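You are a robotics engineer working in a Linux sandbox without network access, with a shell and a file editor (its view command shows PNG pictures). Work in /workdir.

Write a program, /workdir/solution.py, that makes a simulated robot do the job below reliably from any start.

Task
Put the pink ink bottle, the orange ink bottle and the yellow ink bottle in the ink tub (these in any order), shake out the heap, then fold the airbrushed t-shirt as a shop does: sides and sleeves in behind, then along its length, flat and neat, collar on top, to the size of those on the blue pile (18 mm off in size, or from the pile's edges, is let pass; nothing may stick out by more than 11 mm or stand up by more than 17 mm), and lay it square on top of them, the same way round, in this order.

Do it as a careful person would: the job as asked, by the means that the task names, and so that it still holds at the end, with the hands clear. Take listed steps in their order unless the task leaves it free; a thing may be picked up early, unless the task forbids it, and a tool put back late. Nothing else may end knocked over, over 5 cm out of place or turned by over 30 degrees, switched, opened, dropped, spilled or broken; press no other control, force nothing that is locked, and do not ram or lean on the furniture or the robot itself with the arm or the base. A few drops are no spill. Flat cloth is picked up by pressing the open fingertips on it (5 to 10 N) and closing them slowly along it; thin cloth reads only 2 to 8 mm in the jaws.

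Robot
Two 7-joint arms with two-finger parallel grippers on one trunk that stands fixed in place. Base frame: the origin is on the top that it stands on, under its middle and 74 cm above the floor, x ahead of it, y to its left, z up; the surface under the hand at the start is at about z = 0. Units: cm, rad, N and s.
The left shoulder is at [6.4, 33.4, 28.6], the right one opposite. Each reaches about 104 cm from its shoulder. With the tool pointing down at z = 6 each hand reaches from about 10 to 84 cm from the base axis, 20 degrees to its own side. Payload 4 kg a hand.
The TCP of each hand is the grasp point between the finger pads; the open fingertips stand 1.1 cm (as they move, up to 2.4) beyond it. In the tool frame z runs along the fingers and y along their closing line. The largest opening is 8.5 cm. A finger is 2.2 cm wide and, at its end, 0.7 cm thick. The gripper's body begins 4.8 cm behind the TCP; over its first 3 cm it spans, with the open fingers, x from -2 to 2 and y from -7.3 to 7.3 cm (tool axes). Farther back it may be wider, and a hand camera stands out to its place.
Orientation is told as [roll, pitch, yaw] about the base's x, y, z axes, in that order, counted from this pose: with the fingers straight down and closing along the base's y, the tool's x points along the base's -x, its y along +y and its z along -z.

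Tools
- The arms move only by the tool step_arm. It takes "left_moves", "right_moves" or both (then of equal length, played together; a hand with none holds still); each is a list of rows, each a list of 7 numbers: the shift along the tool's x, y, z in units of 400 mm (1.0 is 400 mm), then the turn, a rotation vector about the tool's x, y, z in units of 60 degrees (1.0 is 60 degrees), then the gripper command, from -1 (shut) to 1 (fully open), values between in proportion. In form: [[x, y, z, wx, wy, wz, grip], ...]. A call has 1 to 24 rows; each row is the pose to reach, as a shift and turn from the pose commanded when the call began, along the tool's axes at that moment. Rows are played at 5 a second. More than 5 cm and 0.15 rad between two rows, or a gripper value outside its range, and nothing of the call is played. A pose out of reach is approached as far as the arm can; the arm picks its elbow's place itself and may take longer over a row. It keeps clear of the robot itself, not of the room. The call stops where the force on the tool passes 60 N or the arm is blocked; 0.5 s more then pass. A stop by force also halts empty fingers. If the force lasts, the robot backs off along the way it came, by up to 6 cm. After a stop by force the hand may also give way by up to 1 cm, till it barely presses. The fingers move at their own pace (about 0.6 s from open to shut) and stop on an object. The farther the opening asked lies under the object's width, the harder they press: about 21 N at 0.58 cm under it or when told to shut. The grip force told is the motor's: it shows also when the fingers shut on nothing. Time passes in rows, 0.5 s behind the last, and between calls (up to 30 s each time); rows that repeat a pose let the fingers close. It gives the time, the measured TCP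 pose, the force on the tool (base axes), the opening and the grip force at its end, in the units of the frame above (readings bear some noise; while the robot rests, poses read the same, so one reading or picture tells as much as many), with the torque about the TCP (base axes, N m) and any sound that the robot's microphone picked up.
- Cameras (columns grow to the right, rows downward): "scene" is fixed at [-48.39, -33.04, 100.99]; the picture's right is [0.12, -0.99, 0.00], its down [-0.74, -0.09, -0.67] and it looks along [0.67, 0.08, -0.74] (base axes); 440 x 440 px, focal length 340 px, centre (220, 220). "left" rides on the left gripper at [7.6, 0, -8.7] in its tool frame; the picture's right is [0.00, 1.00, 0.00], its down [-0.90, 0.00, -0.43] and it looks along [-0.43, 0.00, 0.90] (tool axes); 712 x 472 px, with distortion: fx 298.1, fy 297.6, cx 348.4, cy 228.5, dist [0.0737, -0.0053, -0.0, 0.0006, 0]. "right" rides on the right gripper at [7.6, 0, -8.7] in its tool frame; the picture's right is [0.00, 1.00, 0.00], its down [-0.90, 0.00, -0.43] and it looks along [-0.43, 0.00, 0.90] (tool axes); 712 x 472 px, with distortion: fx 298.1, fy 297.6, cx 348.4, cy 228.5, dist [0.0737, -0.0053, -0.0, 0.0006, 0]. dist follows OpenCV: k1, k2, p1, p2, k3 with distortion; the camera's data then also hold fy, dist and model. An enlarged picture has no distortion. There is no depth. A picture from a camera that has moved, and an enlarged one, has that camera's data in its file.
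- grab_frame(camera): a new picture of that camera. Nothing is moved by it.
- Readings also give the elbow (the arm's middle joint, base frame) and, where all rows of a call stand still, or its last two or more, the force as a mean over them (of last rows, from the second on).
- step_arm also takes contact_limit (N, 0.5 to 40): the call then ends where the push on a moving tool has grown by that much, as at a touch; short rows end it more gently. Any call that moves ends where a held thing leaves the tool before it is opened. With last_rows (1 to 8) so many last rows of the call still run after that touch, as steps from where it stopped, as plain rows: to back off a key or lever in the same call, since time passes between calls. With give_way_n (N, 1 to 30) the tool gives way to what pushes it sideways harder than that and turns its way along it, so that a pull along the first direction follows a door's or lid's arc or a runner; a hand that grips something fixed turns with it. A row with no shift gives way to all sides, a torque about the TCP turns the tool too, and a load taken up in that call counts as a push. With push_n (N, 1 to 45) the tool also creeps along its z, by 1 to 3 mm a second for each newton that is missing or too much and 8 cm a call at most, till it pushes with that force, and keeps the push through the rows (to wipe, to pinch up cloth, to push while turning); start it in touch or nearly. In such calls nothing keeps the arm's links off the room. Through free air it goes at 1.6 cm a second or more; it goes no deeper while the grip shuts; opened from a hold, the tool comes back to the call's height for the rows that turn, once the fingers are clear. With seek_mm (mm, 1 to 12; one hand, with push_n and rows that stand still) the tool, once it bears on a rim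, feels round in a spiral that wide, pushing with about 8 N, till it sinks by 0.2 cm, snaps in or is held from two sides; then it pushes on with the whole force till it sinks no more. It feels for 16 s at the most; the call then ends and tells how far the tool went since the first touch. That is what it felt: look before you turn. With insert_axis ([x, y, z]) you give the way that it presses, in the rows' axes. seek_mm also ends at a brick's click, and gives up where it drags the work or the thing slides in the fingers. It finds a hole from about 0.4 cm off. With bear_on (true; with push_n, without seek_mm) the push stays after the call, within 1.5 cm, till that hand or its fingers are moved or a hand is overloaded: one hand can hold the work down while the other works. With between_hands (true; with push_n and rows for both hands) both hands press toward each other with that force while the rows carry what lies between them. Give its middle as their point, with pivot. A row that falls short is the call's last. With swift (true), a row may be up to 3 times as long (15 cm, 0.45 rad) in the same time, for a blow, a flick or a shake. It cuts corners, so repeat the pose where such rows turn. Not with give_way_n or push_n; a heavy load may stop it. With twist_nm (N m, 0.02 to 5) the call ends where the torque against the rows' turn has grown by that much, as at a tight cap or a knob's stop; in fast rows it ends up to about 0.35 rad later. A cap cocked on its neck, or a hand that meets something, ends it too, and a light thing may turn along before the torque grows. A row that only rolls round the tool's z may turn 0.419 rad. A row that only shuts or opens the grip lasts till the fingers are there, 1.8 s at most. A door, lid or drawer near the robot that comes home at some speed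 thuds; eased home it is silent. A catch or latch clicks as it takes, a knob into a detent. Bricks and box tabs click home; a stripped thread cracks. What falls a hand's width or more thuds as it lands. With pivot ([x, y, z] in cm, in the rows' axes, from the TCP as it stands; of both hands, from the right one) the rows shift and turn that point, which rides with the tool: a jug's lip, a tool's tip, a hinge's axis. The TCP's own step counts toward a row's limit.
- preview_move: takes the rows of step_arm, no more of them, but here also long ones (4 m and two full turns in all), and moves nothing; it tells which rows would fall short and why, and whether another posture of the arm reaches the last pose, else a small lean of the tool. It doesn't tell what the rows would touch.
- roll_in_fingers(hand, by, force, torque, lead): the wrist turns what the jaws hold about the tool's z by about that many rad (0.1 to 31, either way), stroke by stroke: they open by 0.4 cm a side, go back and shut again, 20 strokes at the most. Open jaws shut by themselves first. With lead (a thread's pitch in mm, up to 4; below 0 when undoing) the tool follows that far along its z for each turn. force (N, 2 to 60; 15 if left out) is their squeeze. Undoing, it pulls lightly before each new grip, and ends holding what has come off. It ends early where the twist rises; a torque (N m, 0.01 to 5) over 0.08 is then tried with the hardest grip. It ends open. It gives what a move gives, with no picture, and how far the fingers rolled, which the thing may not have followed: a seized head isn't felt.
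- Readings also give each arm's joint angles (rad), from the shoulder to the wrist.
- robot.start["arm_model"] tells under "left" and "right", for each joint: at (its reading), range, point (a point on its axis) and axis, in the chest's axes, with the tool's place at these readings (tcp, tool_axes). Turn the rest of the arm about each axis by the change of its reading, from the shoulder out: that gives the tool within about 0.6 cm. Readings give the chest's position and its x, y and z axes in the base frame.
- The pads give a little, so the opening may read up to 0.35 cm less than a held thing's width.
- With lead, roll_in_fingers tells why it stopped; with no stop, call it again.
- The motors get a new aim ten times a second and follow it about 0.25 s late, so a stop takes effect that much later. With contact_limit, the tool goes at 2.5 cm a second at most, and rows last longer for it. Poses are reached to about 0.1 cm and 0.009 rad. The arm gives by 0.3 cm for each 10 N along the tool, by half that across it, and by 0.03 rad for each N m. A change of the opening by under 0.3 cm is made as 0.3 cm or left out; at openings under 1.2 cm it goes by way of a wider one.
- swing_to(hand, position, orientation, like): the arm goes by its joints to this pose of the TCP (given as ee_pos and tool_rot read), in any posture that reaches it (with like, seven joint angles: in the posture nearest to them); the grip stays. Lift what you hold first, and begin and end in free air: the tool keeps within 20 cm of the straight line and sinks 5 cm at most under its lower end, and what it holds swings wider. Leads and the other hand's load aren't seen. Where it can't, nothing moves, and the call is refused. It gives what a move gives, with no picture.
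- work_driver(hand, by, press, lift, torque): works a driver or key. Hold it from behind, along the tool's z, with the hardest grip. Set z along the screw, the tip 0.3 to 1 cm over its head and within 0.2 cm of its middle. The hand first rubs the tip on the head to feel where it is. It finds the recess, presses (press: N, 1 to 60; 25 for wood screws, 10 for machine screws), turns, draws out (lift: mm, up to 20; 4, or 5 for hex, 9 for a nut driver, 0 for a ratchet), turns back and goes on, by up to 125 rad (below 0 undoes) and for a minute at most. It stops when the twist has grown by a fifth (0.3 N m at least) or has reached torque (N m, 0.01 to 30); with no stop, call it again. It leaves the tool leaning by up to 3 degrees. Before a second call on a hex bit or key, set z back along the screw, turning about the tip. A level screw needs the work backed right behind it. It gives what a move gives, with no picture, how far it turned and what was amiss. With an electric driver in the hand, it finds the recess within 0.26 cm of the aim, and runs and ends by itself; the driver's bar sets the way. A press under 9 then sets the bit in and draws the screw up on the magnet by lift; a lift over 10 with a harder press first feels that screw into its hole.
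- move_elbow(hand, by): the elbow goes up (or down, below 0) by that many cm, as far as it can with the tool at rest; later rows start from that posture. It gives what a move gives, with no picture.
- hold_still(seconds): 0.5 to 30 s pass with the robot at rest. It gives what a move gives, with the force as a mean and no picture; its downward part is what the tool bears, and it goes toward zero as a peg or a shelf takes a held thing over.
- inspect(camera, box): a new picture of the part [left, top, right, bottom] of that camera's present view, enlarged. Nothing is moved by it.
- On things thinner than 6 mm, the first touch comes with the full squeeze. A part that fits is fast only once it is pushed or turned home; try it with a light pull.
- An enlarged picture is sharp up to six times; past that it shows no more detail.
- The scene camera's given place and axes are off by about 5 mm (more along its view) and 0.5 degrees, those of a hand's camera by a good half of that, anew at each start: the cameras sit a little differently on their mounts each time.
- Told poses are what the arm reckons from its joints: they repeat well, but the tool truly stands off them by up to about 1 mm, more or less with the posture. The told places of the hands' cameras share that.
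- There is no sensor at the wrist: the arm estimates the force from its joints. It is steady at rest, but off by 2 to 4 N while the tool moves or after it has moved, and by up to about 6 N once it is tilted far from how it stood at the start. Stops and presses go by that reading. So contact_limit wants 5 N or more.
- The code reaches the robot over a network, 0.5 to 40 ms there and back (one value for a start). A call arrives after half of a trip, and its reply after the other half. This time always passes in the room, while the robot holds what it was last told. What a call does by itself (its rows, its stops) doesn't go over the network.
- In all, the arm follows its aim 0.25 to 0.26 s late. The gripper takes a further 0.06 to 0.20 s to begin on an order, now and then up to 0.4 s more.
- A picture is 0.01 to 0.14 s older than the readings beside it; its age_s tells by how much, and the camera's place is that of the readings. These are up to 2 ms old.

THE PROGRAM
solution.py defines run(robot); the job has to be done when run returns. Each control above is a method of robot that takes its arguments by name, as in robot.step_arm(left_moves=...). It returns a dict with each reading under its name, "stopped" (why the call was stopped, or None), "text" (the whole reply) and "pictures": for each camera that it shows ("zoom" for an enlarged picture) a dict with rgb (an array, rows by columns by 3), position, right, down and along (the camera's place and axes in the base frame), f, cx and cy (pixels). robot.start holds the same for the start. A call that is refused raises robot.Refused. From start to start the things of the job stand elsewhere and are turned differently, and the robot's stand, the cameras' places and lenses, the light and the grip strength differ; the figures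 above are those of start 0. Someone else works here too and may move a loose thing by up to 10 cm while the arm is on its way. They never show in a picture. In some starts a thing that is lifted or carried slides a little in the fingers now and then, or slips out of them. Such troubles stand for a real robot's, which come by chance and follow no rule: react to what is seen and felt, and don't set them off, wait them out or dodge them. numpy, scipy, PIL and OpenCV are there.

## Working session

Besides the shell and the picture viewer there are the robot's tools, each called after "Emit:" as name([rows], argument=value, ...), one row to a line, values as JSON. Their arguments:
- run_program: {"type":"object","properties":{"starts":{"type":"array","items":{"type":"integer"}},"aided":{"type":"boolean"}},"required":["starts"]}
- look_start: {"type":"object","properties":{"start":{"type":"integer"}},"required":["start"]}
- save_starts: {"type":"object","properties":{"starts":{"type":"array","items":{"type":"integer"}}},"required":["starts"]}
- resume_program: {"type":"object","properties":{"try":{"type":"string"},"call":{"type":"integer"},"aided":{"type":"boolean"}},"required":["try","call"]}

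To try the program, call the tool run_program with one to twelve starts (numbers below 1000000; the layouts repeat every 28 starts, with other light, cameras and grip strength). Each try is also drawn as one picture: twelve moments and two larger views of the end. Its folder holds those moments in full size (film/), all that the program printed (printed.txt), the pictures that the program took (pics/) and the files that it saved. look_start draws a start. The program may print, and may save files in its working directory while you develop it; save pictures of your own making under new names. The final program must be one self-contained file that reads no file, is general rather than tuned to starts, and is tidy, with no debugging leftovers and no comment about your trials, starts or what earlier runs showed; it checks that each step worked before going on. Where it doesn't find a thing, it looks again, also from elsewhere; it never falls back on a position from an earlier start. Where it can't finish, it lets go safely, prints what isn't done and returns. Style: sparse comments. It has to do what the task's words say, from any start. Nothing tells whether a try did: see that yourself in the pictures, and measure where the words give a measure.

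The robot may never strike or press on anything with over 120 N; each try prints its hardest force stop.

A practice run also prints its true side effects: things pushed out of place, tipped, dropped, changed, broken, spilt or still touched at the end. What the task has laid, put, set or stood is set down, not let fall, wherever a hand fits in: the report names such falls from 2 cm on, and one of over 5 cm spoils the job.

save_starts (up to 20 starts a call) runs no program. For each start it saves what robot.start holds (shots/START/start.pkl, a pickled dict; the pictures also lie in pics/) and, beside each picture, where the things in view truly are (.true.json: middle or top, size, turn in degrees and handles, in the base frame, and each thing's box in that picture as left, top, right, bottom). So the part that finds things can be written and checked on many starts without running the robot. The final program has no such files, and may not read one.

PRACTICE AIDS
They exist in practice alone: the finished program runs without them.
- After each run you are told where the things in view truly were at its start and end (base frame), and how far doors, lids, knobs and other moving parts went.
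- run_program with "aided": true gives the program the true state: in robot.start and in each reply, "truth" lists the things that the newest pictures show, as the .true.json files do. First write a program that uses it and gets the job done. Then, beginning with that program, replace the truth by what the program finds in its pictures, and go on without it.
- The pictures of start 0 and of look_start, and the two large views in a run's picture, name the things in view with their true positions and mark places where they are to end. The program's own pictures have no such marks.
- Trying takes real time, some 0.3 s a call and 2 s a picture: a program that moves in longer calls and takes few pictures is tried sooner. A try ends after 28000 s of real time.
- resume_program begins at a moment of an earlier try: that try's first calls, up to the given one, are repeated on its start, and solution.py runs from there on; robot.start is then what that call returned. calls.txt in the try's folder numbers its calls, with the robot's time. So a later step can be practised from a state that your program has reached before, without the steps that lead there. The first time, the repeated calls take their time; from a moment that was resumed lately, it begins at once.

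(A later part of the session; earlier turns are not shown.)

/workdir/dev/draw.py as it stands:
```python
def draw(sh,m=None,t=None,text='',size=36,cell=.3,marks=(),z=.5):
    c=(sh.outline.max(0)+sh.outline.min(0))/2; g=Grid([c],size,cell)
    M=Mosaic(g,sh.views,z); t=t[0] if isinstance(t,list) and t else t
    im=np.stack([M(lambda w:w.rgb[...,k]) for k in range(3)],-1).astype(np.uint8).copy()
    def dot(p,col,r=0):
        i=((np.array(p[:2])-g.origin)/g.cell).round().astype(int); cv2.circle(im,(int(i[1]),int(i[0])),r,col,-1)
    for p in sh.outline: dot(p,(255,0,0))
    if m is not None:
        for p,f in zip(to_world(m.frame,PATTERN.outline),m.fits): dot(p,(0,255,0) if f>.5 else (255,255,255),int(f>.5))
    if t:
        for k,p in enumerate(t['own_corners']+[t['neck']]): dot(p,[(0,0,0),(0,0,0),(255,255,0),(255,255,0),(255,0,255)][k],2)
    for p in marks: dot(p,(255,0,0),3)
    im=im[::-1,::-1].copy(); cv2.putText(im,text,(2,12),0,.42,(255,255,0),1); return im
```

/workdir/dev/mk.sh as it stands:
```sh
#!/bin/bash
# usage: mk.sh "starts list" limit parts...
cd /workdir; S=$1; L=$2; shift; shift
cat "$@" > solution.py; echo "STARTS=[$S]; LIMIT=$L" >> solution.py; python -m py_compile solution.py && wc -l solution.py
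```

Emit:
run_program(starts=[36,41,52,33,37,39,42,43,46,47,51,55], aided=true)

```text
start 36: the program ran to its end; ended at 345 s after 188 calls; force stops 0; side effects: none; picture: runs/031_start36/film.png
truly, at the start (base frame, cm): pink ink bottle middle [10.4, -11.3, 5.0], turned -115.0 degrees; ink tub inside top [19.1, 6.6, 0.4], turned -96.0 degrees; orange ink bottle middle [18.5, -13.2, 5.0], turned -112.0 degrees; yellow ink bottle middle [29.0, -12.3, 5.0], turned -120.0 degrees; airbrushed t-shirt middle [57.2, -70.4, 3.2], its own corners (two of the hem, then the upper outer ends) [[61.4, -74.9, 0.2], [57.1, -68.7, 0.1], [58.5, -59.3, 0.8], [63.9, -67.1, 1.3]], the middle of its top edge [58.7, -58.4, 0.4], 19% lying open; polishing cloth middle [59.2, -5.0, 2.0], its own corners [[59.3, -6.1, 0.1], [63.7, 4.1, 0.1], [61.5, 3.0, 3.8], [50.2, -18.0, 0.1]], 29% lying open; folded t-shirt middle [17.4, -69.9, 3.1], turned -87.0 degrees; folded t-shirt middle [18.4, -69.3, 1.0], turned -90.0 degrees
truly, at the end (base frame, cm): pink ink bottle middle [10.4, -11.3, 5.0], turned -115.0 degrees; ink tub inside top [19.1, 6.6, 0.4], turned -96.0 degrees; orange ink bottle middle [37.4, 19.2, 5.0], turned -61.0 degrees; yellow ink bottle middle [22.0, 7.6, 2.1], turned 166.0 degrees; airbrushed t-shirt middle [57.2, -70.4, 3.2], its own corners (two of the hem, then the upper outer ends) [[61.4, -74.9, 0.2], [57.1, -68.7, 0.1], [58.5, -59.3, 0.8], [63.9, -67.1, 1.3]], the middle of its top edge [58.7, -58.4, 0.4], 19% lying open; ink tub middle [19.1, 6.6, 2.3], turned -96.0 degrees; polishing cloth middle [59.2, -5.0, 2.0], its own corners [[59.3, -6.1, 0.1], [63.7, 4.1, 0.1], [61.5, 3.0, 3.8], [50.2, -18.0, 0.1]], 29% lying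 open
Looking for the bottle again: the orange bottle could not be set down
Stopped: the bottles are not all in the tub
Not done: put the ink bottles in the tub; shake out the t-shirt, fold it and lay it neatly

start 41: the program ran to its end; ended at 1107 s after 370 calls; force stops 0; side effects: none; picture: runs/031_start41/film.png
truly, at the start (base frame, cm): pink ink bottle middle [41.2, 22.3, 5.0], turned 52.0 degrees; ink tub inside top [30.1, 7.1, 0.4], turned 84.0 degrees; orange ink bottle middle [31.7, 24.2, 5.0], turned 60.0 degrees; yellow ink bottle middle [21.9, 20.8, 5.0], turned 125.0 degrees; airbrushed t-shirt middle [-7.6, 77.2, 3.2], its own corners (two of the hem, then the upper outer ends) [[-13.1, 80.1, 0.2], [-7.0, 75.6, 0.1], [-5.2, 66.2, 0.8], [-12.9, 71.8, 1.3]], the middle of its top edge [-5.1, 65.3, 0.4], 19% lying open; ink tub middle [30.1, 7.1, 2.3], turned 84.0 degrees; folded t-shirt middle [32.8, 79.8, 3.1], turned 73.0 degrees; folded t-shirt middle [31.8, 79.7, 1.0], turned 70.0 degrees
truly, at the end (base frame, cm): pink ink bottle middle [32.4, 3.1, 5.4], turned 19.0 degrees; ink tub inside top [30.1, 7.1, 0.4], turned 84.0 degrees; orange ink bottle middle [27.5, 7.4, 5.4], turned 29.0 degrees; yellow ink bottle middle [33.2, 10.7, 5.4], turned 109.0 degrees; airbrushed t-shirt middle [29.5, -39.0, 0.4], its own corners (two of the hem, then the upper outer ends) [[27.1, -12.7, 1.3], [46.8, -16.1, 1.0], [50.5, -54.5, 0.7], [28.7, -52.1, 0.6]], the middle of its top edge [22.9, -60.0, 0.2], 78% lying open
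time up

start 52: the program ran to its end; ended at 1185 s after 544 calls; force stops 0; side effects: none; picture: runs/031_start52/film.png
truly, at the start (base frame, cm): pink ink bottle middle [28.6, -13.3, 5.0], turned 35.0 degrees; ink tub inside top [13.2, -17.6, 0.4], turned 52.0 degrees; orange ink bottle middle [25.0, -8.2, 5.0], turned 24.0 degrees; yellow ink bottle middle [16.5, -1.3, 5.0], turned 59.0 degrees; airbrushed t-shirt middle [42.4, 62.4, 3.2], its own corners (two of the hem, then the upper outer ends) [[43.8, 68.4, 0.2], [41.0, 61.3, 0.1], [32.4, 57.2, 0.8], [35.9, 66.1, 1.3]], the middle of its top edge [31.6, 56.9, 0.4], 19% lying open; folded t-shirt middle [66.2, 34.1, 3.1], turned 56.0 degrees; folded t-shirt middle [64.5, 34.0, 1.0], turned 54.0 degrees
truly, at the end (base frame, cm): pink ink bottle middle [13.7, -13.0, 5.4], turned 19.0 degrees; ink tub inside top [13.2, -17.6, 0.4], turned 52.0 degrees; orange ink bottle middle [15.7, -18.8, 5.4], turned 28.0 degrees; yellow ink bottle middle [9.4, -18.6, 5.4], turned 133.0 degrees; airbrushed t-shirt middle [65.0, 33.1, 5.2], its own corners (two of the hem, then the upper outer ends) [[52.2, 34.9, 4.7], [57.9, 44.3, 4.9], [60.9, 30.7, 4.7], [64.1, 39.1, 5.8]], the middle of its top edge [55.8, 40.8, 4.8], 27% lying open; ink tub middle [13.2, -17.6, 2.3], turned 52.0 degrees; polishing cloth middle [-10.1, 17.1, 2.0], its own corners [[-9.4, 18.0, 0.1], [-19.7, 14.0, 0.1], [-17.3, 13.1, 3.8], [5.5, 20.0, 0.1]], 29% lying open
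Starting the fold again: the first fold is crooked
Done.

start 33: the program ran to its end; ended at 868 s after 317 calls; force stops 0; side effects: none; picture: runs/031_start33/film.png
truly, at the start (base frame, cm): pink ink bottle middle [9.4, -10.9, 5.0], turned -70.0 degrees; ink tub inside top [19.9, 3.9, 0.4], turned -92.0 degrees; orange ink bottle middle [19.4, -14.4, 5.0], turned -121.0 degrees; yellow ink bottle middle [27.6, -11.3, 5.0], turned -114.0 degrees; airbrushed t-shirt middle [46.7, -73.3, 3.2], its own corners (two of the hem, then the upper outer ends) [[49.4, -78.9, 0.2], [47.1, -71.7, 0.1], [51.3, -63.1, 0.8], [54.1, -72.1, 1.3]], the middle of its top edge [51.7, -62.3, 0.4], 19% lying open; polishing cloth middle [59.2, -5.0, 2.0], its own corners [[59.3, -6.1, 0.1], [63.7, 4.1, 0.1], [61.5, 3.0, 3.8], [50.2, -18.0, 0.1]], 29% lying open; folded t-shirt middle [22.5, -71.0, 3.1], turned -93.0 degrees; folded t-shirt middle [23.4, -71.0, 1.0], turned -96.0 degrees
truly, at the end (base frame, cm): pink ink bottle middle [17.2, 4.2, 5.4], turned 8.0 degrees; ink tub inside top [19.9, 3.9, 0.4], turned -92.0 degrees; orange ink bottle middle [22.2, 7.5, 5.4], turned -102.0 degrees; yellow ink bottle middle [21.9, 0.5, 5.4], turned -98.0 degrees; airbrushed t-shirt middle [21.2, -70.4, 5.2], its own corners (two of the hem, then the upper outer ends) [[32.9, -67.8, 4.6], [31.8, -82.8, 4.3], [24.1, -65.3, 5.1], [24.6, -74.6, 5.6]], the middle of its top edge [33.4, -71.3, 4.6], 30% lying open; ink tub middle [19.9, 3.9, 2.3], turned -92.0 degrees; folded t-shirt middle [22.3, -70.6, 3.1], turned -94.0 degrees; folded t-shirt middle [23.1, -70.8, 1.0], turned -97.0 degrees
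Done.

start 37: the program ran to its end; ended at 807 s after 318 calls; force stops 0; side effects: none; picture: runs/031_start37/film.png
truly, at the start (base frame, cm): pink ink bottle middle [24.4, -10.4, 5.0], turned 47.0 degrees; ink tub inside top [7.2, -13.1, 0.4], turned 55.0 degrees; orange ink bottle middle [21.5, -0.4, 5.0], turned 41.0 degrees; yellow ink bottle middle [9.1, 6.8, 5.0], turned 45.0 degrees; airbrushed t-shirt middle [30.7, 70.5, 3.2], its own corners (two of the hem, then the upper outer ends) [[29.8, 76.7, 0.2], [29.7, 69.1, 0.1], [23.2, 62.2, 0.8], [23.2, 71.6, 1.3]], the middle of its top edge [22.5, 61.5, 0.4], 19% lying open; folded t-shirt middle [57.9, 42.5, 3.1], turned 34.0 degrees; folded t-shirt middle [57.4, 43.4, 1.0], turned 31.0 degrees; ink tub middle [7.2, -13.1, 2.3], turned 55.0 degrees
truly, at the end (base frame, cm): pink ink bottle middle [2.9, -14.4, 5.4], turned -14.0 degrees; ink tub inside top [7.2, -13.1, 0.4], turned 55.0 degrees; orange ink bottle middle [9.4, -14.3, 5.4], turned 55.0 degrees; yellow ink bottle middle [7.3, -8.7, 5.4], turned -65.0 degrees; airbrushed t-shirt middle [58.4, 42.2, 5.2], its own corners (two of the hem, then the upper outer ends) [[47.1, 49.2, 5.0], [61.9, 56.3, 3.5], [52.1, 44.7, 5.7], [60.4, 46.6, 4.7]], the middle of its top edge [52.2, 52.7, 4.3], 28% lying open; ink tub middle [7.2, -13.1, 2.3], turned 55.0 degrees
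Done.

start 39: the program ran to its end; ended at 663 s after 250 calls; force stops 0; side effects: none; picture: runs/031_start39/film.png
truly, at the start (base frame, cm): pink ink bottle middle [42.2, 20.8, 5.0], turned 75.0 degrees; ink tub inside top [29.7, 3.3, 0.4], turned 111.0 degrees; orange ink bottle middle [32.3, 20.6, 5.0], turned 108.0 degrees; yellow ink bottle middle [21.2, 17.7, 5.0], turned 62.0 degrees; airbrushed t-shirt middle [-9.1, 79.6, 3.2], its own corners (two of the hem, then the upper outer ends) [[-14.4, 82.7, 0.2], [-8.5, 77.9, 0.1], [-7.3, 68.5, 0.8], [-14.6, 74.5, 1.3]], the middle of its top edge [-7.2, 67.6, 0.4], 18% lying open; ink tub middle [29.7, 3.3, 2.3], turned 111.0 degrees; folded t-shirt middle [34.8, 82.2, 3.1], turned 94.0 degrees; folded t-shirt middle [33.7, 81.6, 1.0], turned 91.0 degrees
truly, at the end (base frame, cm): pink ink bottle middle [28.4, -1.1, 5.4], turned 41.0 degrees; ink tub inside top [29.7, 3.3, 0.4], turned 111.0 degrees; orange ink bottle middle [25.8, 5.6, 5.4], turned 80.0 degrees; yellow ink bottle middle [32.2, 4.2, 5.4], turned 17.0 degrees; airbrushed t-shirt middle [34.9, 82.6, 5.1], its own corners (two of the hem, then the upper outer ends) [[24.1, 70.6, 3.2], [24.8, 92.2, 4.2], [29.1, 81.0, 4.8], [30.6, 86.3, 5.6]], the middle of its top edge [23.2, 83.1, 4.0], 30% lying open; ink tub middle [29.7, 3.3, 2.3], turned 111.0 degrees; folded t-shirt middle [35.8, 81.6, 3.1], turned 88.0 degrees; folded t-shirt middle [35.1, 81.7, 1.0], turned 86.0 degrees
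Done.

start 42: the program ran to its end; ended at 659 s after 293 calls; force stops 0; side effects: none; picture: runs/031_start42/film.png
truly, at the start (base frame, cm): pink ink bottle middle [39.5, -15.6, 5.0], turned 42.0 degrees; ink tub inside top [18.2, -18.8, 0.4], turned 46.0 degrees; orange ink bottle middle [31.0, -7.1, 5.0], turned 84.0 degrees; yellow ink bottle middle [23.0, -4.1, 5.0], turned 39.0 degrees; airbrushed t-shirt middle [52.0, 58.7, 3.2], its own corners (two of the hem, then the upper outer ends) [[51.6, 64.9, 0.2], [50.9, 57.3, 0.1], [43.8, 51.0, 0.8], [44.7, 60.5, 1.3]], the middle of its top edge [43.1, 50.5, 0.4], 19% lying open; folded t-shirt middle [73.4, 35.6, 3.1], turned 49.0 degrees; ink tub middle [18.2, -18.8, 2.3], turned 46.0 degrees; folded t-shirt middle [72.1, 35.9, 1.0], turned 47.0 degrees
truly, at the end (base frame, cm): pink ink bottle middle [22.2, -18.1, 5.4], turned 26.0 degrees; ink tub inside top [18.2, -18.8, 0.4], turned 46.0 degrees; orange ink bottle middle [15.9, -17.1, 5.4], turned 89.0 degrees; yellow ink bottle middle [17.4, -23.7, 5.4], turned 166.0 degrees; airbrushed t-shirt middle [75.7, 33.2, 5.5], its own corners (two of the hem, then the upper outer ends) [[63.2, 38.0, 4.3], [70.5, 44.0, 4.6], [69.5, 32.6, 5.1], [76.8, 38.8, 6.0]], the middle of its top edge [68.0, 42.4, 4.9], 27% lying open; ink tub middle [18.2, -18.8, 2.3], turned 46.0 degrees
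Done.

start 43: the program ran to its end; ended at 990 s after 343 calls; force stops 0; side effects: none; picture: runs/031_start43/film.png
truly, at the start (base frame, cm): pink ink bottle middle [42.1, 19.0, 5.0], turned 90.0 degrees; ink tub inside top [32.2, 7.7, 0.4], turned 88.0 degrees; orange ink bottle middle [32.2, 23.6, 5.0], turned 74.0 degrees; yellow ink bottle middle [22.3, 19.1, 5.0], turned 92.0 degrees; airbrushed t-shirt middle [-6.4, 82.2, 3.2], its own corners (two of the hem, then the upper outer ends) [[-11.7, 85.4, 0.2], [-5.8, 80.5, 0.1], [-4.6, 71.1, 0.8], [-11.9, 77.1, 1.3]], the middle of its top edge [-4.5, 70.2, 0.4], 19% lying open; ink tub middle [32.2, 7.7, 2.3], turned 88.0 degrees; folded t-shirt middle [40.2, 79.0, 3.1], turned 92.0 degrees
truly, at the end (base frame, cm): pink ink bottle middle [34.5, 4.2, 5.4], turned 62.0 degrees; ink tub inside top [32.2, 7.7, 0.4], turned 88.0 degrees; orange ink bottle middle [29.3, 8.1, 5.4], turned 55.0 degrees; yellow ink bottle middle [34.6, 10.7, 5.4], turned 76.0 degrees; airbrushed t-shirt middle [29.4, -37.4, 0.5], its own corners (two of the hem, then the upper outer ends) [[25.4, -10.2, 1.6], [43.1, -17.3, 0.2], [50.0, -54.0, 0.5], [28.7, -49.9, 1.4]], the middle of its top edge [22.3, -57.9, 0.2], 75% lying open
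Starting the fold again: the fold is not neat
time up

start 46: the program ran to its end; ended at 1096 s after 389 calls; force stops 0; side effects: none; picture: runs/031_start46/film.png
truly, at the start (base frame, cm): pink ink bottle middle [5.4, -10.0, 5.0], turned -80.0 degrees; ink tub inside top [16.9, 5.3, 0.4], turned -107.0 degrees; orange ink bottle middle [14.8, -14.0, 5.0], turned -110.0 degrees; yellow ink bottle middle [27.7, -10.7, 5.0], turned -101.0 degrees; airbrushed t-shirt middle [46.6, -73.4, 3.2], its own corners (two of the hem, then the upper outer ends) [[51.3, -77.3, 0.2], [46.3, -71.7, 0.1], [46.4, -62.2, 0.8], [52.8, -69.2, 1.3]], the middle of its top edge [46.5, -61.3, 0.4], 19% lying open; folded t-shirt middle [19.4, -70.1, 3.1], turned -76.0 degrees; folded t-shirt middle [20.5, -68.8, 1.0], turned -79.0 degrees; polishing cloth middle [59.2, -5.0, 2.0], its own corners [[59.3, -6.1, 0.1], [63.7, 4.1, 0.1], [61.5, 3.0, 3.8], [50.2, -18.0, 0.1]], 29% lying open
truly, at the end (base frame, cm): pink ink bottle middle [13.9, 6.4, 5.4], turned -8.0 degrees; ink tub inside top [16.9, 5.3, 0.4], turned -107.0 degrees; orange ink bottle middle [20.1, 8.4, 5.4], turned -116.0 degrees; yellow ink bottle middle [18.0, 1.7, 5.4], turned -107.0 degrees; airbrushed t-shirt middle [32.9, 43.1, 0.5], its own corners (two of the hem, then the upper outer ends) [[45.8, 17.7, 0.4], [22.4, 18.3, 0.5], [34.3, 56.9, 1.4], [55.0, 54.2, 0.5]], the middle of its top edge [29.9, 64.8, 0.2], 77% lying open; ink tub middle [16.9, 5.3, 2.3], turned -107.0 degrees
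Starting the fold again: the fold is not neat
time up

start 47: the program ran to its end; ended at 767 s after 329 calls; force stops 0; side effects: none; picture: runs/031_start47/film.png
truly, at the start (base frame, cm): pink ink bottle middle [37.7, -15.8, 5.0], turned 58.0 degrees; ink tub inside top [18.5, -15.3, 0.4], turned 59.0 degrees; orange ink bottle middle [28.9, -6.6, 5.0], turned 63.0 degrees; yellow ink bottle middle [24.9, -0.4, 5.0], turned 54.0 degrees; airbrushed t-shirt middle [45.5, 62.0, 3.2], its own corners (two of the hem, then the upper outer ends) [[48.4, 67.5, 0.2], [43.8, 61.4, 0.1], [34.5, 59.7, 0.8], [40.1, 67.3, 1.3]], the middle of its top edge [33.6, 59.6, 0.4], 19% lying open; folded t-shirt middle [73.9, 33.0, 3.1], turned 62.0 degrees; folded t-shirt middle [72.3, 32.7, 1.0], turned 60.0 degrees; ink tub middle [18.5, -15.3, 2.3], turned 59.0 degrees
truly, at the end (base frame, cm): pink ink bottle middle [18.9, -19.7, 5.4], turned 38.0 degrees; ink tub inside top [18.5, -15.3, 0.4], turned 59.0 degrees; orange ink bottle middle [16.3, -13.8, 5.4], turned 46.0 degrees; yellow ink bottle middle [22.5, -13.5, 5.4], turned 34.0 degrees; airbrushed t-shirt middle [75.1, 32.8, 5.4], its own corners (two of the hem, then the upper outer ends) [[62.7, 35.4, 5.1], [67.8, 45.2, 4.8], [70.1, 28.4, 5.3], [73.5, 37.8, 5.3]], the middle of its top edge [65.2, 40.6, 4.6], 27% lying open; ink tub middle [18.5, -15.3, 2.3], turned 59.0 degrees; polishing cloth middle [-3.0, 17.1, 2.0], its own corners [[-2.3, 18.0, 0.1], [-12.6, 14.0, 0.1], [-10.3, 13.1, 3.8], [12.6, 20.0, 0.1]], 29% lying open
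Done.

start 51: the program ran to its end; ended at 999 s after 357 calls; force stops 0; side effects: none; picture: runs/031_start51/film.png
truly, at the start (base frame, cm): pink ink bottle middle [44.6, 20.6, 5.0], turned 78.0 degrees; ink tub inside top [29.6, 4.5, 0.4], turned 112.0 degrees; orange ink bottle middle [32.8, 21.8, 5.0], turned 85.0 degrees; yellow ink bottle middle [25.6, 18.6, 5.0], turned 114.0 degrees; airbrushed t-shirt middle [5.4, 84.7, 3.2], its own corners (two of the hem, then the upper outer ends) [[2.2, 90.0, 0.2], [5.1, 83.0, 0.1], [1.9, 74.0, 0.8], [-1.8, 82.8, 1.3]], the middle of its top edge [1.5, 73.2, 0.4], 19% lying open; ink tub middle [29.6, 4.5, 2.3], turned 112.0 degrees; folded t-shirt middle [37.5, 82.0, 3.1], turned 100.0 degrees; folded t-shirt middle [36.4, 80.7, 1.0], turned 98.0 degrees
truly, at the end (base frame, cm): pink ink bottle middle [33.5, 1.9, 5.4], turned 48.0 degrees; ink tub inside top [29.6, 4.5, 0.4], turned 112.0 degrees; orange ink bottle middle [27.3, 3.2, 5.4], turned 51.0 degrees; yellow ink bottle middle [30.6, 9.0, 5.4], turned 104.0 degrees; airbrushed t-shirt middle [29.0, -36.4, 0.5], its own corners (two of the hem, then the upper outer ends) [[14.5, -12.0, 0.5], [41.1, -12.9, 0.2], [52.4, -47.6, 0.1], [26.0, -48.2, 0.7]], the middle of its top edge [27.1, -57.6, 0.2], 81% lying open
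Starting the fold again: the fold is not neat
time up

start 55: the program ran to its end; ended at 828 s after 368 calls; force stops 0; side effects: none; picture: runs/031_start55/film.png
truly, at the start (base frame, cm): pink ink bottle middle [36.4, -18.8, 5.0], turned 14.0 degrees; ink tub inside top [16.8, -17.7, 0.4], turned 35.0 degrees; orange ink bottle middle [31.8, -10.5, 5.0], turned 32.0 degrees; yellow ink bottle middle [23.5, -6.1, 5.0], turned 35.0 degrees; airbrushed t-shirt middle [44.5, 64.1, 3.2], its own corners (two of the hem, then the upper outer ends) [[45.0, 70.2, 0.2], [43.3, 62.8, 0.1], [35.4, 57.5, 0.8], [37.5, 66.7, 1.3]], the middle of its top edge [34.6, 57.0, 0.4], 19% lying open; folded t-shirt middle [76.3, 29.4, 3.1], turned 36.0 degrees; folded t-shirt middle [76.0, 30.4, 1.0], turned 33.0 degrees; ink tub middle [16.8, -17.7, 2.3], turned 35.0 degrees
truly, at the end (base frame, cm): pink ink bottle middle [18.0, -13.4, 5.4], turned -2.0 degrees; ink tub inside top [16.8, -17.7, 0.4], turned 35.0 degrees; orange ink bottle middle [18.0, -19.6, 5.4], turned 23.0 degrees; yellow ink bottle middle [12.0, -17.6, 5.4], turned 149.0 degrees; airbrushed t-shirt middle [76.6, 28.5, 5.3], its own corners (two of the hem, then the upper outer ends) [[68.1, 36.6, 5.1], [79.8, 45.4, 2.9], [70.7, 26.2, 5.6], [77.1, 33.4, 5.1]], the middle of its top edge [71.6, 39.4, 4.6], 29% lying open; ink tub middle [16.8, -17.7, 2.3], turned 35.0 degrees
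Done.
```

```bash
cd /workdir; ls runs | tail -15; wc -l src/*; cat dev/b.sh
```

```text
030_start4
030_start60
030_start88
031_start33
031_start36
031_start37
031_start39
031_start41
031_start42
031_start43
031_start46
031_start47
031_start51
031_start52
031_start55
   343 src/p1_geom.py
   245 src/p2_vision.py
   339 src/p3_rig.py
   351 src/p4_things.py
   162 src/p5_shirt.py
   391 src/p6_plan.py
   362 src/p7_cloth.py
   587 src/p8_fold.py
    25 src/p9_run.py
  2805 total
#!/bin/bash
cd /workdir; dev/mk.sh "$1" $2 src/p[1-9]*.py dev/xlog.py dev/draw.py dev/h0.py ${3:-dev/e5.py}
```

```bash
cd /workdir; for s in 52 33 37 39 42 47 55; do echo == $s; grep -E "PLACED|MEASURED|PRINT" runs/031_start$s/log.txt | cut -c1-260; done
```

```text
== 52
## PRINT call 213 Starting the fold again: the first fold is crooked
## MEASURED 392 [46.67  3.02  0.63] [48.36 21.23] taper -0.8441027874564547 out 0.5351888836938663 true None 2.6
## MEASURED 416 [33.99 17.04  1.3 ] [47.61 20.79] taper -0.2644686411149797 out 0.8218602798158567 true None 2.3
## MEASURED 435 [37.74 29.26  1.28] [23.56 21.27] taper 0.32095588235293965 out 0.5907317523152589 true None 3.5
## MEASURED 452 [35.6  -5.71 -0.54] [24.04 21.33] taper -0.6359681372548955 out 0.20836999060954575 true None 3.4
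## PLACED top 7.6 size None corners [-11.72  10.64 -11.46  -9.22  10.99  -8.2    9.59  12.09] own [ 9.97  7.03 10.99 -3.76  0.71  5.27  3.36 -3.03 11.29  0.66] [4.8, 5.2, 4.6, 5.7, 4.9]
## PLACED top 7.5 size None corners [-11.65  10.65 -11.41  -9.33  11.04  -8.25   9.68  12.06] own [10.17  7.02 11.02 -3.81  0.7   5.29  3.23 -3.25 11.15  0.46] [4.8, 4.9, 4.7, 5.8, 4.7]
## PLACED top 7.4 size None corners [-11.71  10.66 -11.44  -9.35  11.1   -8.1    9.59  12.3 ] own [10.13  7.17 11.05 -3.66  0.67  5.37  3.06 -3.2  10.79  0.41] [4.8, 4.9, 4.7, 5.8, 5.2]
## PLACED top 7.5 size None corners [-11.88  10.78 -11.48  -9.38  11.24  -8.08   9.54  12.2 ] own [10.14  7.16 11.16 -3.72  0.66  5.31  3.17 -3.23 10.75  0.34] [4.8, 4.9, 4.6, 5.8, 5.0]
## PLACED top 7.5 size None corners [-11.87  10.82 -11.49  -9.34  11.22  -8.08   9.55  12.21] own [10.14  7.16 11.15 -3.72  0.67  5.33  3.16 -3.22 10.75  0.34] [4.8, 4.9, 4.6, 5.8, 5.0]
## PLACED top 7.4 size None corners [-11.56  10.27 -11.41  -9.95  11.26  -8.9    9.58  11.21] own [10.45  6.41 11.32 -4.54  0.94  4.73  3.25 -3.95 10.98 -0.48] [4.7, 4.9, 4.7, 5.8, 4.8]
## PRINT call 544 Done.
== 33
## MEASURED 230 [32.42 39.48 -1.58] [48.09 21.09] taper -1.3874041811846805 out 0.7562257111894901 true None 2.9
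## MEASURED 244 [40.52 24.07 -0.21] [47.76 20.81] taper 0.3768466898954681 out 0.7230004384759319 true None 2.7
## MEASURED 261 [52.61 22.12 -0.26] [23.07 21.86] taper -1.3016544117647133 out 0.19272671710245248 true None 3.8
## MEASURED 275 [42.4  16.2  -2.96] [22.67 21.58] taper -0.6597426470588216 out 0.34725245090808876 true None 3.9
## PLACED top 7.1 size None corners [-10.8   -9.83  11.07 -12.57  11.06   9.89 -11.14  10.4 ] own [ 11.16   3.38  11.4  -11.65   2.1    5.1    3.4   -4.03  11.93  -0.07] [4.6, 4.4, 5.1, 5.6, 4.6]
## PLACED top 7.1 size None corners [-10.76  -9.88  11.12 -12.53  11.01   9.93 -11.19  10.35] own [ 11.14   3.42  11.45 -11.6    2.07   5.1    3.41  -4.02  11.92  -0.03] [4.6, 4.4, 5.1, 5.6, 4.6]
## PLACED top 7.1 size None corners [-11.27 -10.1   10.68 -12.5   10.25  10.01 -11.84  10.16] own [ 10.48   3.46  10.93 -11.55   1.42   5.07   2.87  -4.12  11.32   0.05] [4.6, 4.3, 5.1, 5.6, 4.6]
## PLACED top 7.1 size None corners [-11.48  -9.69  10.46 -12.41  10.32  10.07 -11.81  10.57] own [ 10.41   3.55  10.68 -11.49   1.42   5.24   2.76  -3.98  11.23   0.11] [4.6, 4.3, 5.1, 5.6, 4.6]
## PRINT call 317 Done.
== 37
## MEASURED 234 [24.55 24.85  0.97] [48.09 20.92] taper -0.3760017421602803 out 0.6226440383068077 true None 2.8
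## MEASURED 245 [28.05 21.25  1.48] [48.15 20.54] taper -1.288545296167239 out 0.6082520459781247 true None 2.6
## MEASURED 259 [29.36 34.41  1.48] [23.89 21.6 ] taper 0.7072916666666682 out 0.6121734846155977 true None 3.4
## MEASURED 277 [43.36 16.71 -0.54] [23.98 21.91] taper 2.1337622549019577 out 0.7431060804033827 true None 3.3
## PLACED top 7.4 size None corners [-10.97 -10.14  10.43 -11.24  11.08  10.17 -11.2    9.36] own [11.2   6.28 10.95 -9.37  4.89  3.25  2.54 -4.09 11.86 -0.26] [5.0, 3.4, 6.6, 4.6, 4.5]
## PLACED top 7.9 size None corners [-10.58  -9.76  10.19 -11.49  11.    10.32 -11.38   9.4 ] own [11.29  6.56 10.62 -9.58  4.97  3.77  2.59 -4.01 11.79 -0.03] [4.9, 3.4, 5.9, 4.7, 4.3]
## PLACED top 8.0 size None corners [-10.17  -9.92   9.95 -11.83  10.99  10.24 -11.37   9.5 ] own [11.27  6.56 10.46 -9.83  4.93  4.31  2.65 -3.89 11.92  0.41] [5.0, 3.5, 5.7, 4.7, 4.3]
## PLACED top 8.0 size None corners [-10.22  -9.93   9.89 -11.85  10.94  10.22 -11.41   9.48] own [11.22  6.54 10.41 -9.86  4.88  4.29  2.59 -3.91 11.87  0.39] [5.0, 3.5, 5.7, 4.7, 4.3]
## PRINT call 318 Done.
== 39
## MEASURED 167 [ 25.54 -37.3   -1.78] [47.47 21.4 ] taper -0.8432578397212532 out 0.6667720768426406 true None 3.0
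## MEASURED 185 [ 22.43 -49.35  -1.8 ] [23.96 21.8 ] taper -0.9747549019607835 out 0.9209630818147545 true None 3.8
## MEASURED 200 [ 41.25 -38.17  -0.16] [23.45 20.61] taper -3.257107843137267 out 0.6224027290792051 true None 4.3
## PLACED top 7.5 size None corners [-10.64  10.87 -10.97  -9.24  10.73 -11.67  10.44  13.09] own [10.27 12.   10.35 -9.64  5.72  1.46  4.39 -3.87 11.72 -0.41] [3.1, 4.3, 4.9, 5.6, 4.1]
## PLACED top 7.5 size None corners [-10.63  10.88 -10.99  -9.24  10.7  -11.7   10.44  13.07] own [10.27 11.98 10.33 -9.67  5.71  1.44  4.37 -3.89 11.7  -0.44] [3.1, 4.3, 4.9, 5.6, 4.1]
## PLACED top 7.5 size None corners [-10.41  11.05 -10.63  -9.27  11.08 -11.38  10.67  13.39] own [10.5  12.3  10.6  -9.35  5.96  1.75  4.63 -3.68 11.95 -0.21] [3.2, 4.2, 4.9, 5.6, 4.0]
## PLACED top 7.5 size None corners [-11.1   -9.28  10.54 -11.78  10.7   12.92 -10.38  11.13] own [10.61 11.82 10.21 -9.79  5.76  1.35  4.33 -3.97 11.69 -0.67] [3.2, 4.2, 4.8, 5.6, 4.0]
## PRINT call 250 Done.
== 42
## MEASURED 203 [37.78 14.03 -2.36] [47.79 20.5 ] taper -0.2450348432055663 out 1.068560330237295 true None 3.2
## MEASURED 225 [49.76 19.02 -0.49] [47.44 20.01] taper 1.623144599303134 out 0.9363358200370939 true None 3.2
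## MEASURED 243 [60.57 13.1  -0.56] [23.12 20.98] taper 1.0579656862745088 out 0.7582171636071902 true None 4.1
## MEASURED 256 [44.58 -8.42 -0.95] [23.72 20.49] taper 1.0817401960784407 out 0.2937784090780209 true None 3.6
## PLACED top 7.2 size None corners [-11.17  10.45 -11.66  -8.69  10.88  -7.94  10.17  11.16] own [11.01  7.   10.61 -2.48  2.88  5.84  2.61 -3.69 11.15  0.47] [4.3, 4.6, 5.1, 6.0, 4.9]
## PLACED top 7.2 size None corners [-11.28  10.34 -11.66  -8.8   10.88  -7.9   10.04  11.19] own [10.92  7.04 10.58 -2.45  2.79  5.82  2.58 -3.7  11.09  0.51] [4.3, 4.6, 5.1, 6.0, 4.9]
## PLACED top 7.2 size None corners [-10.71   9.97 -11.28  -9.4   11.19  -8.59  10.57  10.5 ] own [11.37  6.29 10.97 -3.15  3.14  5.2   2.89 -4.37 11.44 -0.22] [4.3, 4.6, 5.1, 6.0, 4.9]
## PRINT call 293 Done.
== 47
## MEASURED 267 [32.1  25.09 -1.85] [48.28 21.36] taper -1.7642508710801434 out 1.0119347811385175 true None 2.4
## MEASURED 284 [45.97 14.93 -0.63] [48.14 21.19] taper -0.5593554006968553 out 0.7080080674470892 true None 2.5
## MEASURED 299 [56.35  7.78 -0.72] [24.4  21.42] taper -0.612193627450986 out 0.4491611183465736 true None 3.7
## PLACED top 7.5 size None corners [-11.07   9.28 -11.19  -9.64  11.66 -10.02  10.62   9.82] own [11.29  4.59 12.14 -6.43  1.3   6.62  3.39 -3.16 11.91 -1.15] [5.1, 4.8, 5.3, 5.3, 4.6]
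## PLACED top 7.5 size None corners [-11.06   9.26 -11.19  -9.66  11.66 -10.05  10.62   9.8 ] own [11.29  4.56 12.14 -6.46  1.31  6.59  3.39 -3.18 11.91 -1.18] [5.1, 4.8, 5.3, 5.3, 4.6]
## PRINT call 329 Done.
== 55
## MEASURED 299 [32.44 22.57  4.62] [48.32 21.61] taper -0.9066289198606156 out 0.7325580813966717 true None 2.3
## MEASURED 316 [45.51 14.32  5.64] [48.22 21.43] taper -0.8500174216027883 out 0.6994769090829855 true None 2.2
## MEASURED 330 [57.06  5.78  5.58] [24.56 21.5 ] taper 0.3268995098039177 out 0.4075992659705179 true None 4.0
## PLACED top 7.4 size None corners [-11.34  -9.36  12.   -10.81   9.79   9.81 -10.77  10.68] own [ 10.62   2.49  12.   -10.81   0.27   5.98   2.89  -3.42  10.95  -2.1 ] [5.2, 2.4, 5.6, 5.1, 4.8]
## PLACED top 7.5 size None corners [-11.39  -9.13  11.97 -11.01   9.7   10.61 -11.    10.7 ] own [ 10.53   2.94  11.97 -11.01   0.32   6.49   3.11  -2.8   11.    -1.4 ] [5.2, 2.4, 5.6, 5.1, 4.7]
## PLACED top 7.6 size None corners [-11.32  -8.7   11.88 -10.86   9.5   11.26 -11.14  10.9 ] own [ 10.5    3.72  11.88 -10.86   0.28   6.95   3.07  -2.28  11.06  -0.73] [5.1, 2.9, 5.6, 5.1, 4.6]
## PLACED top 7.6 size None corners [-11.2   -8.97  12.   -11.14   9.64  10.98 -11.    10.63] own [ 10.63   3.44  12.   -11.14   0.41   6.67   3.19  -2.56  11.19  -1.01] [5.1, 2.9, 5.6, 5.1, 4.6]
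## PRINT call 368 Done.
```

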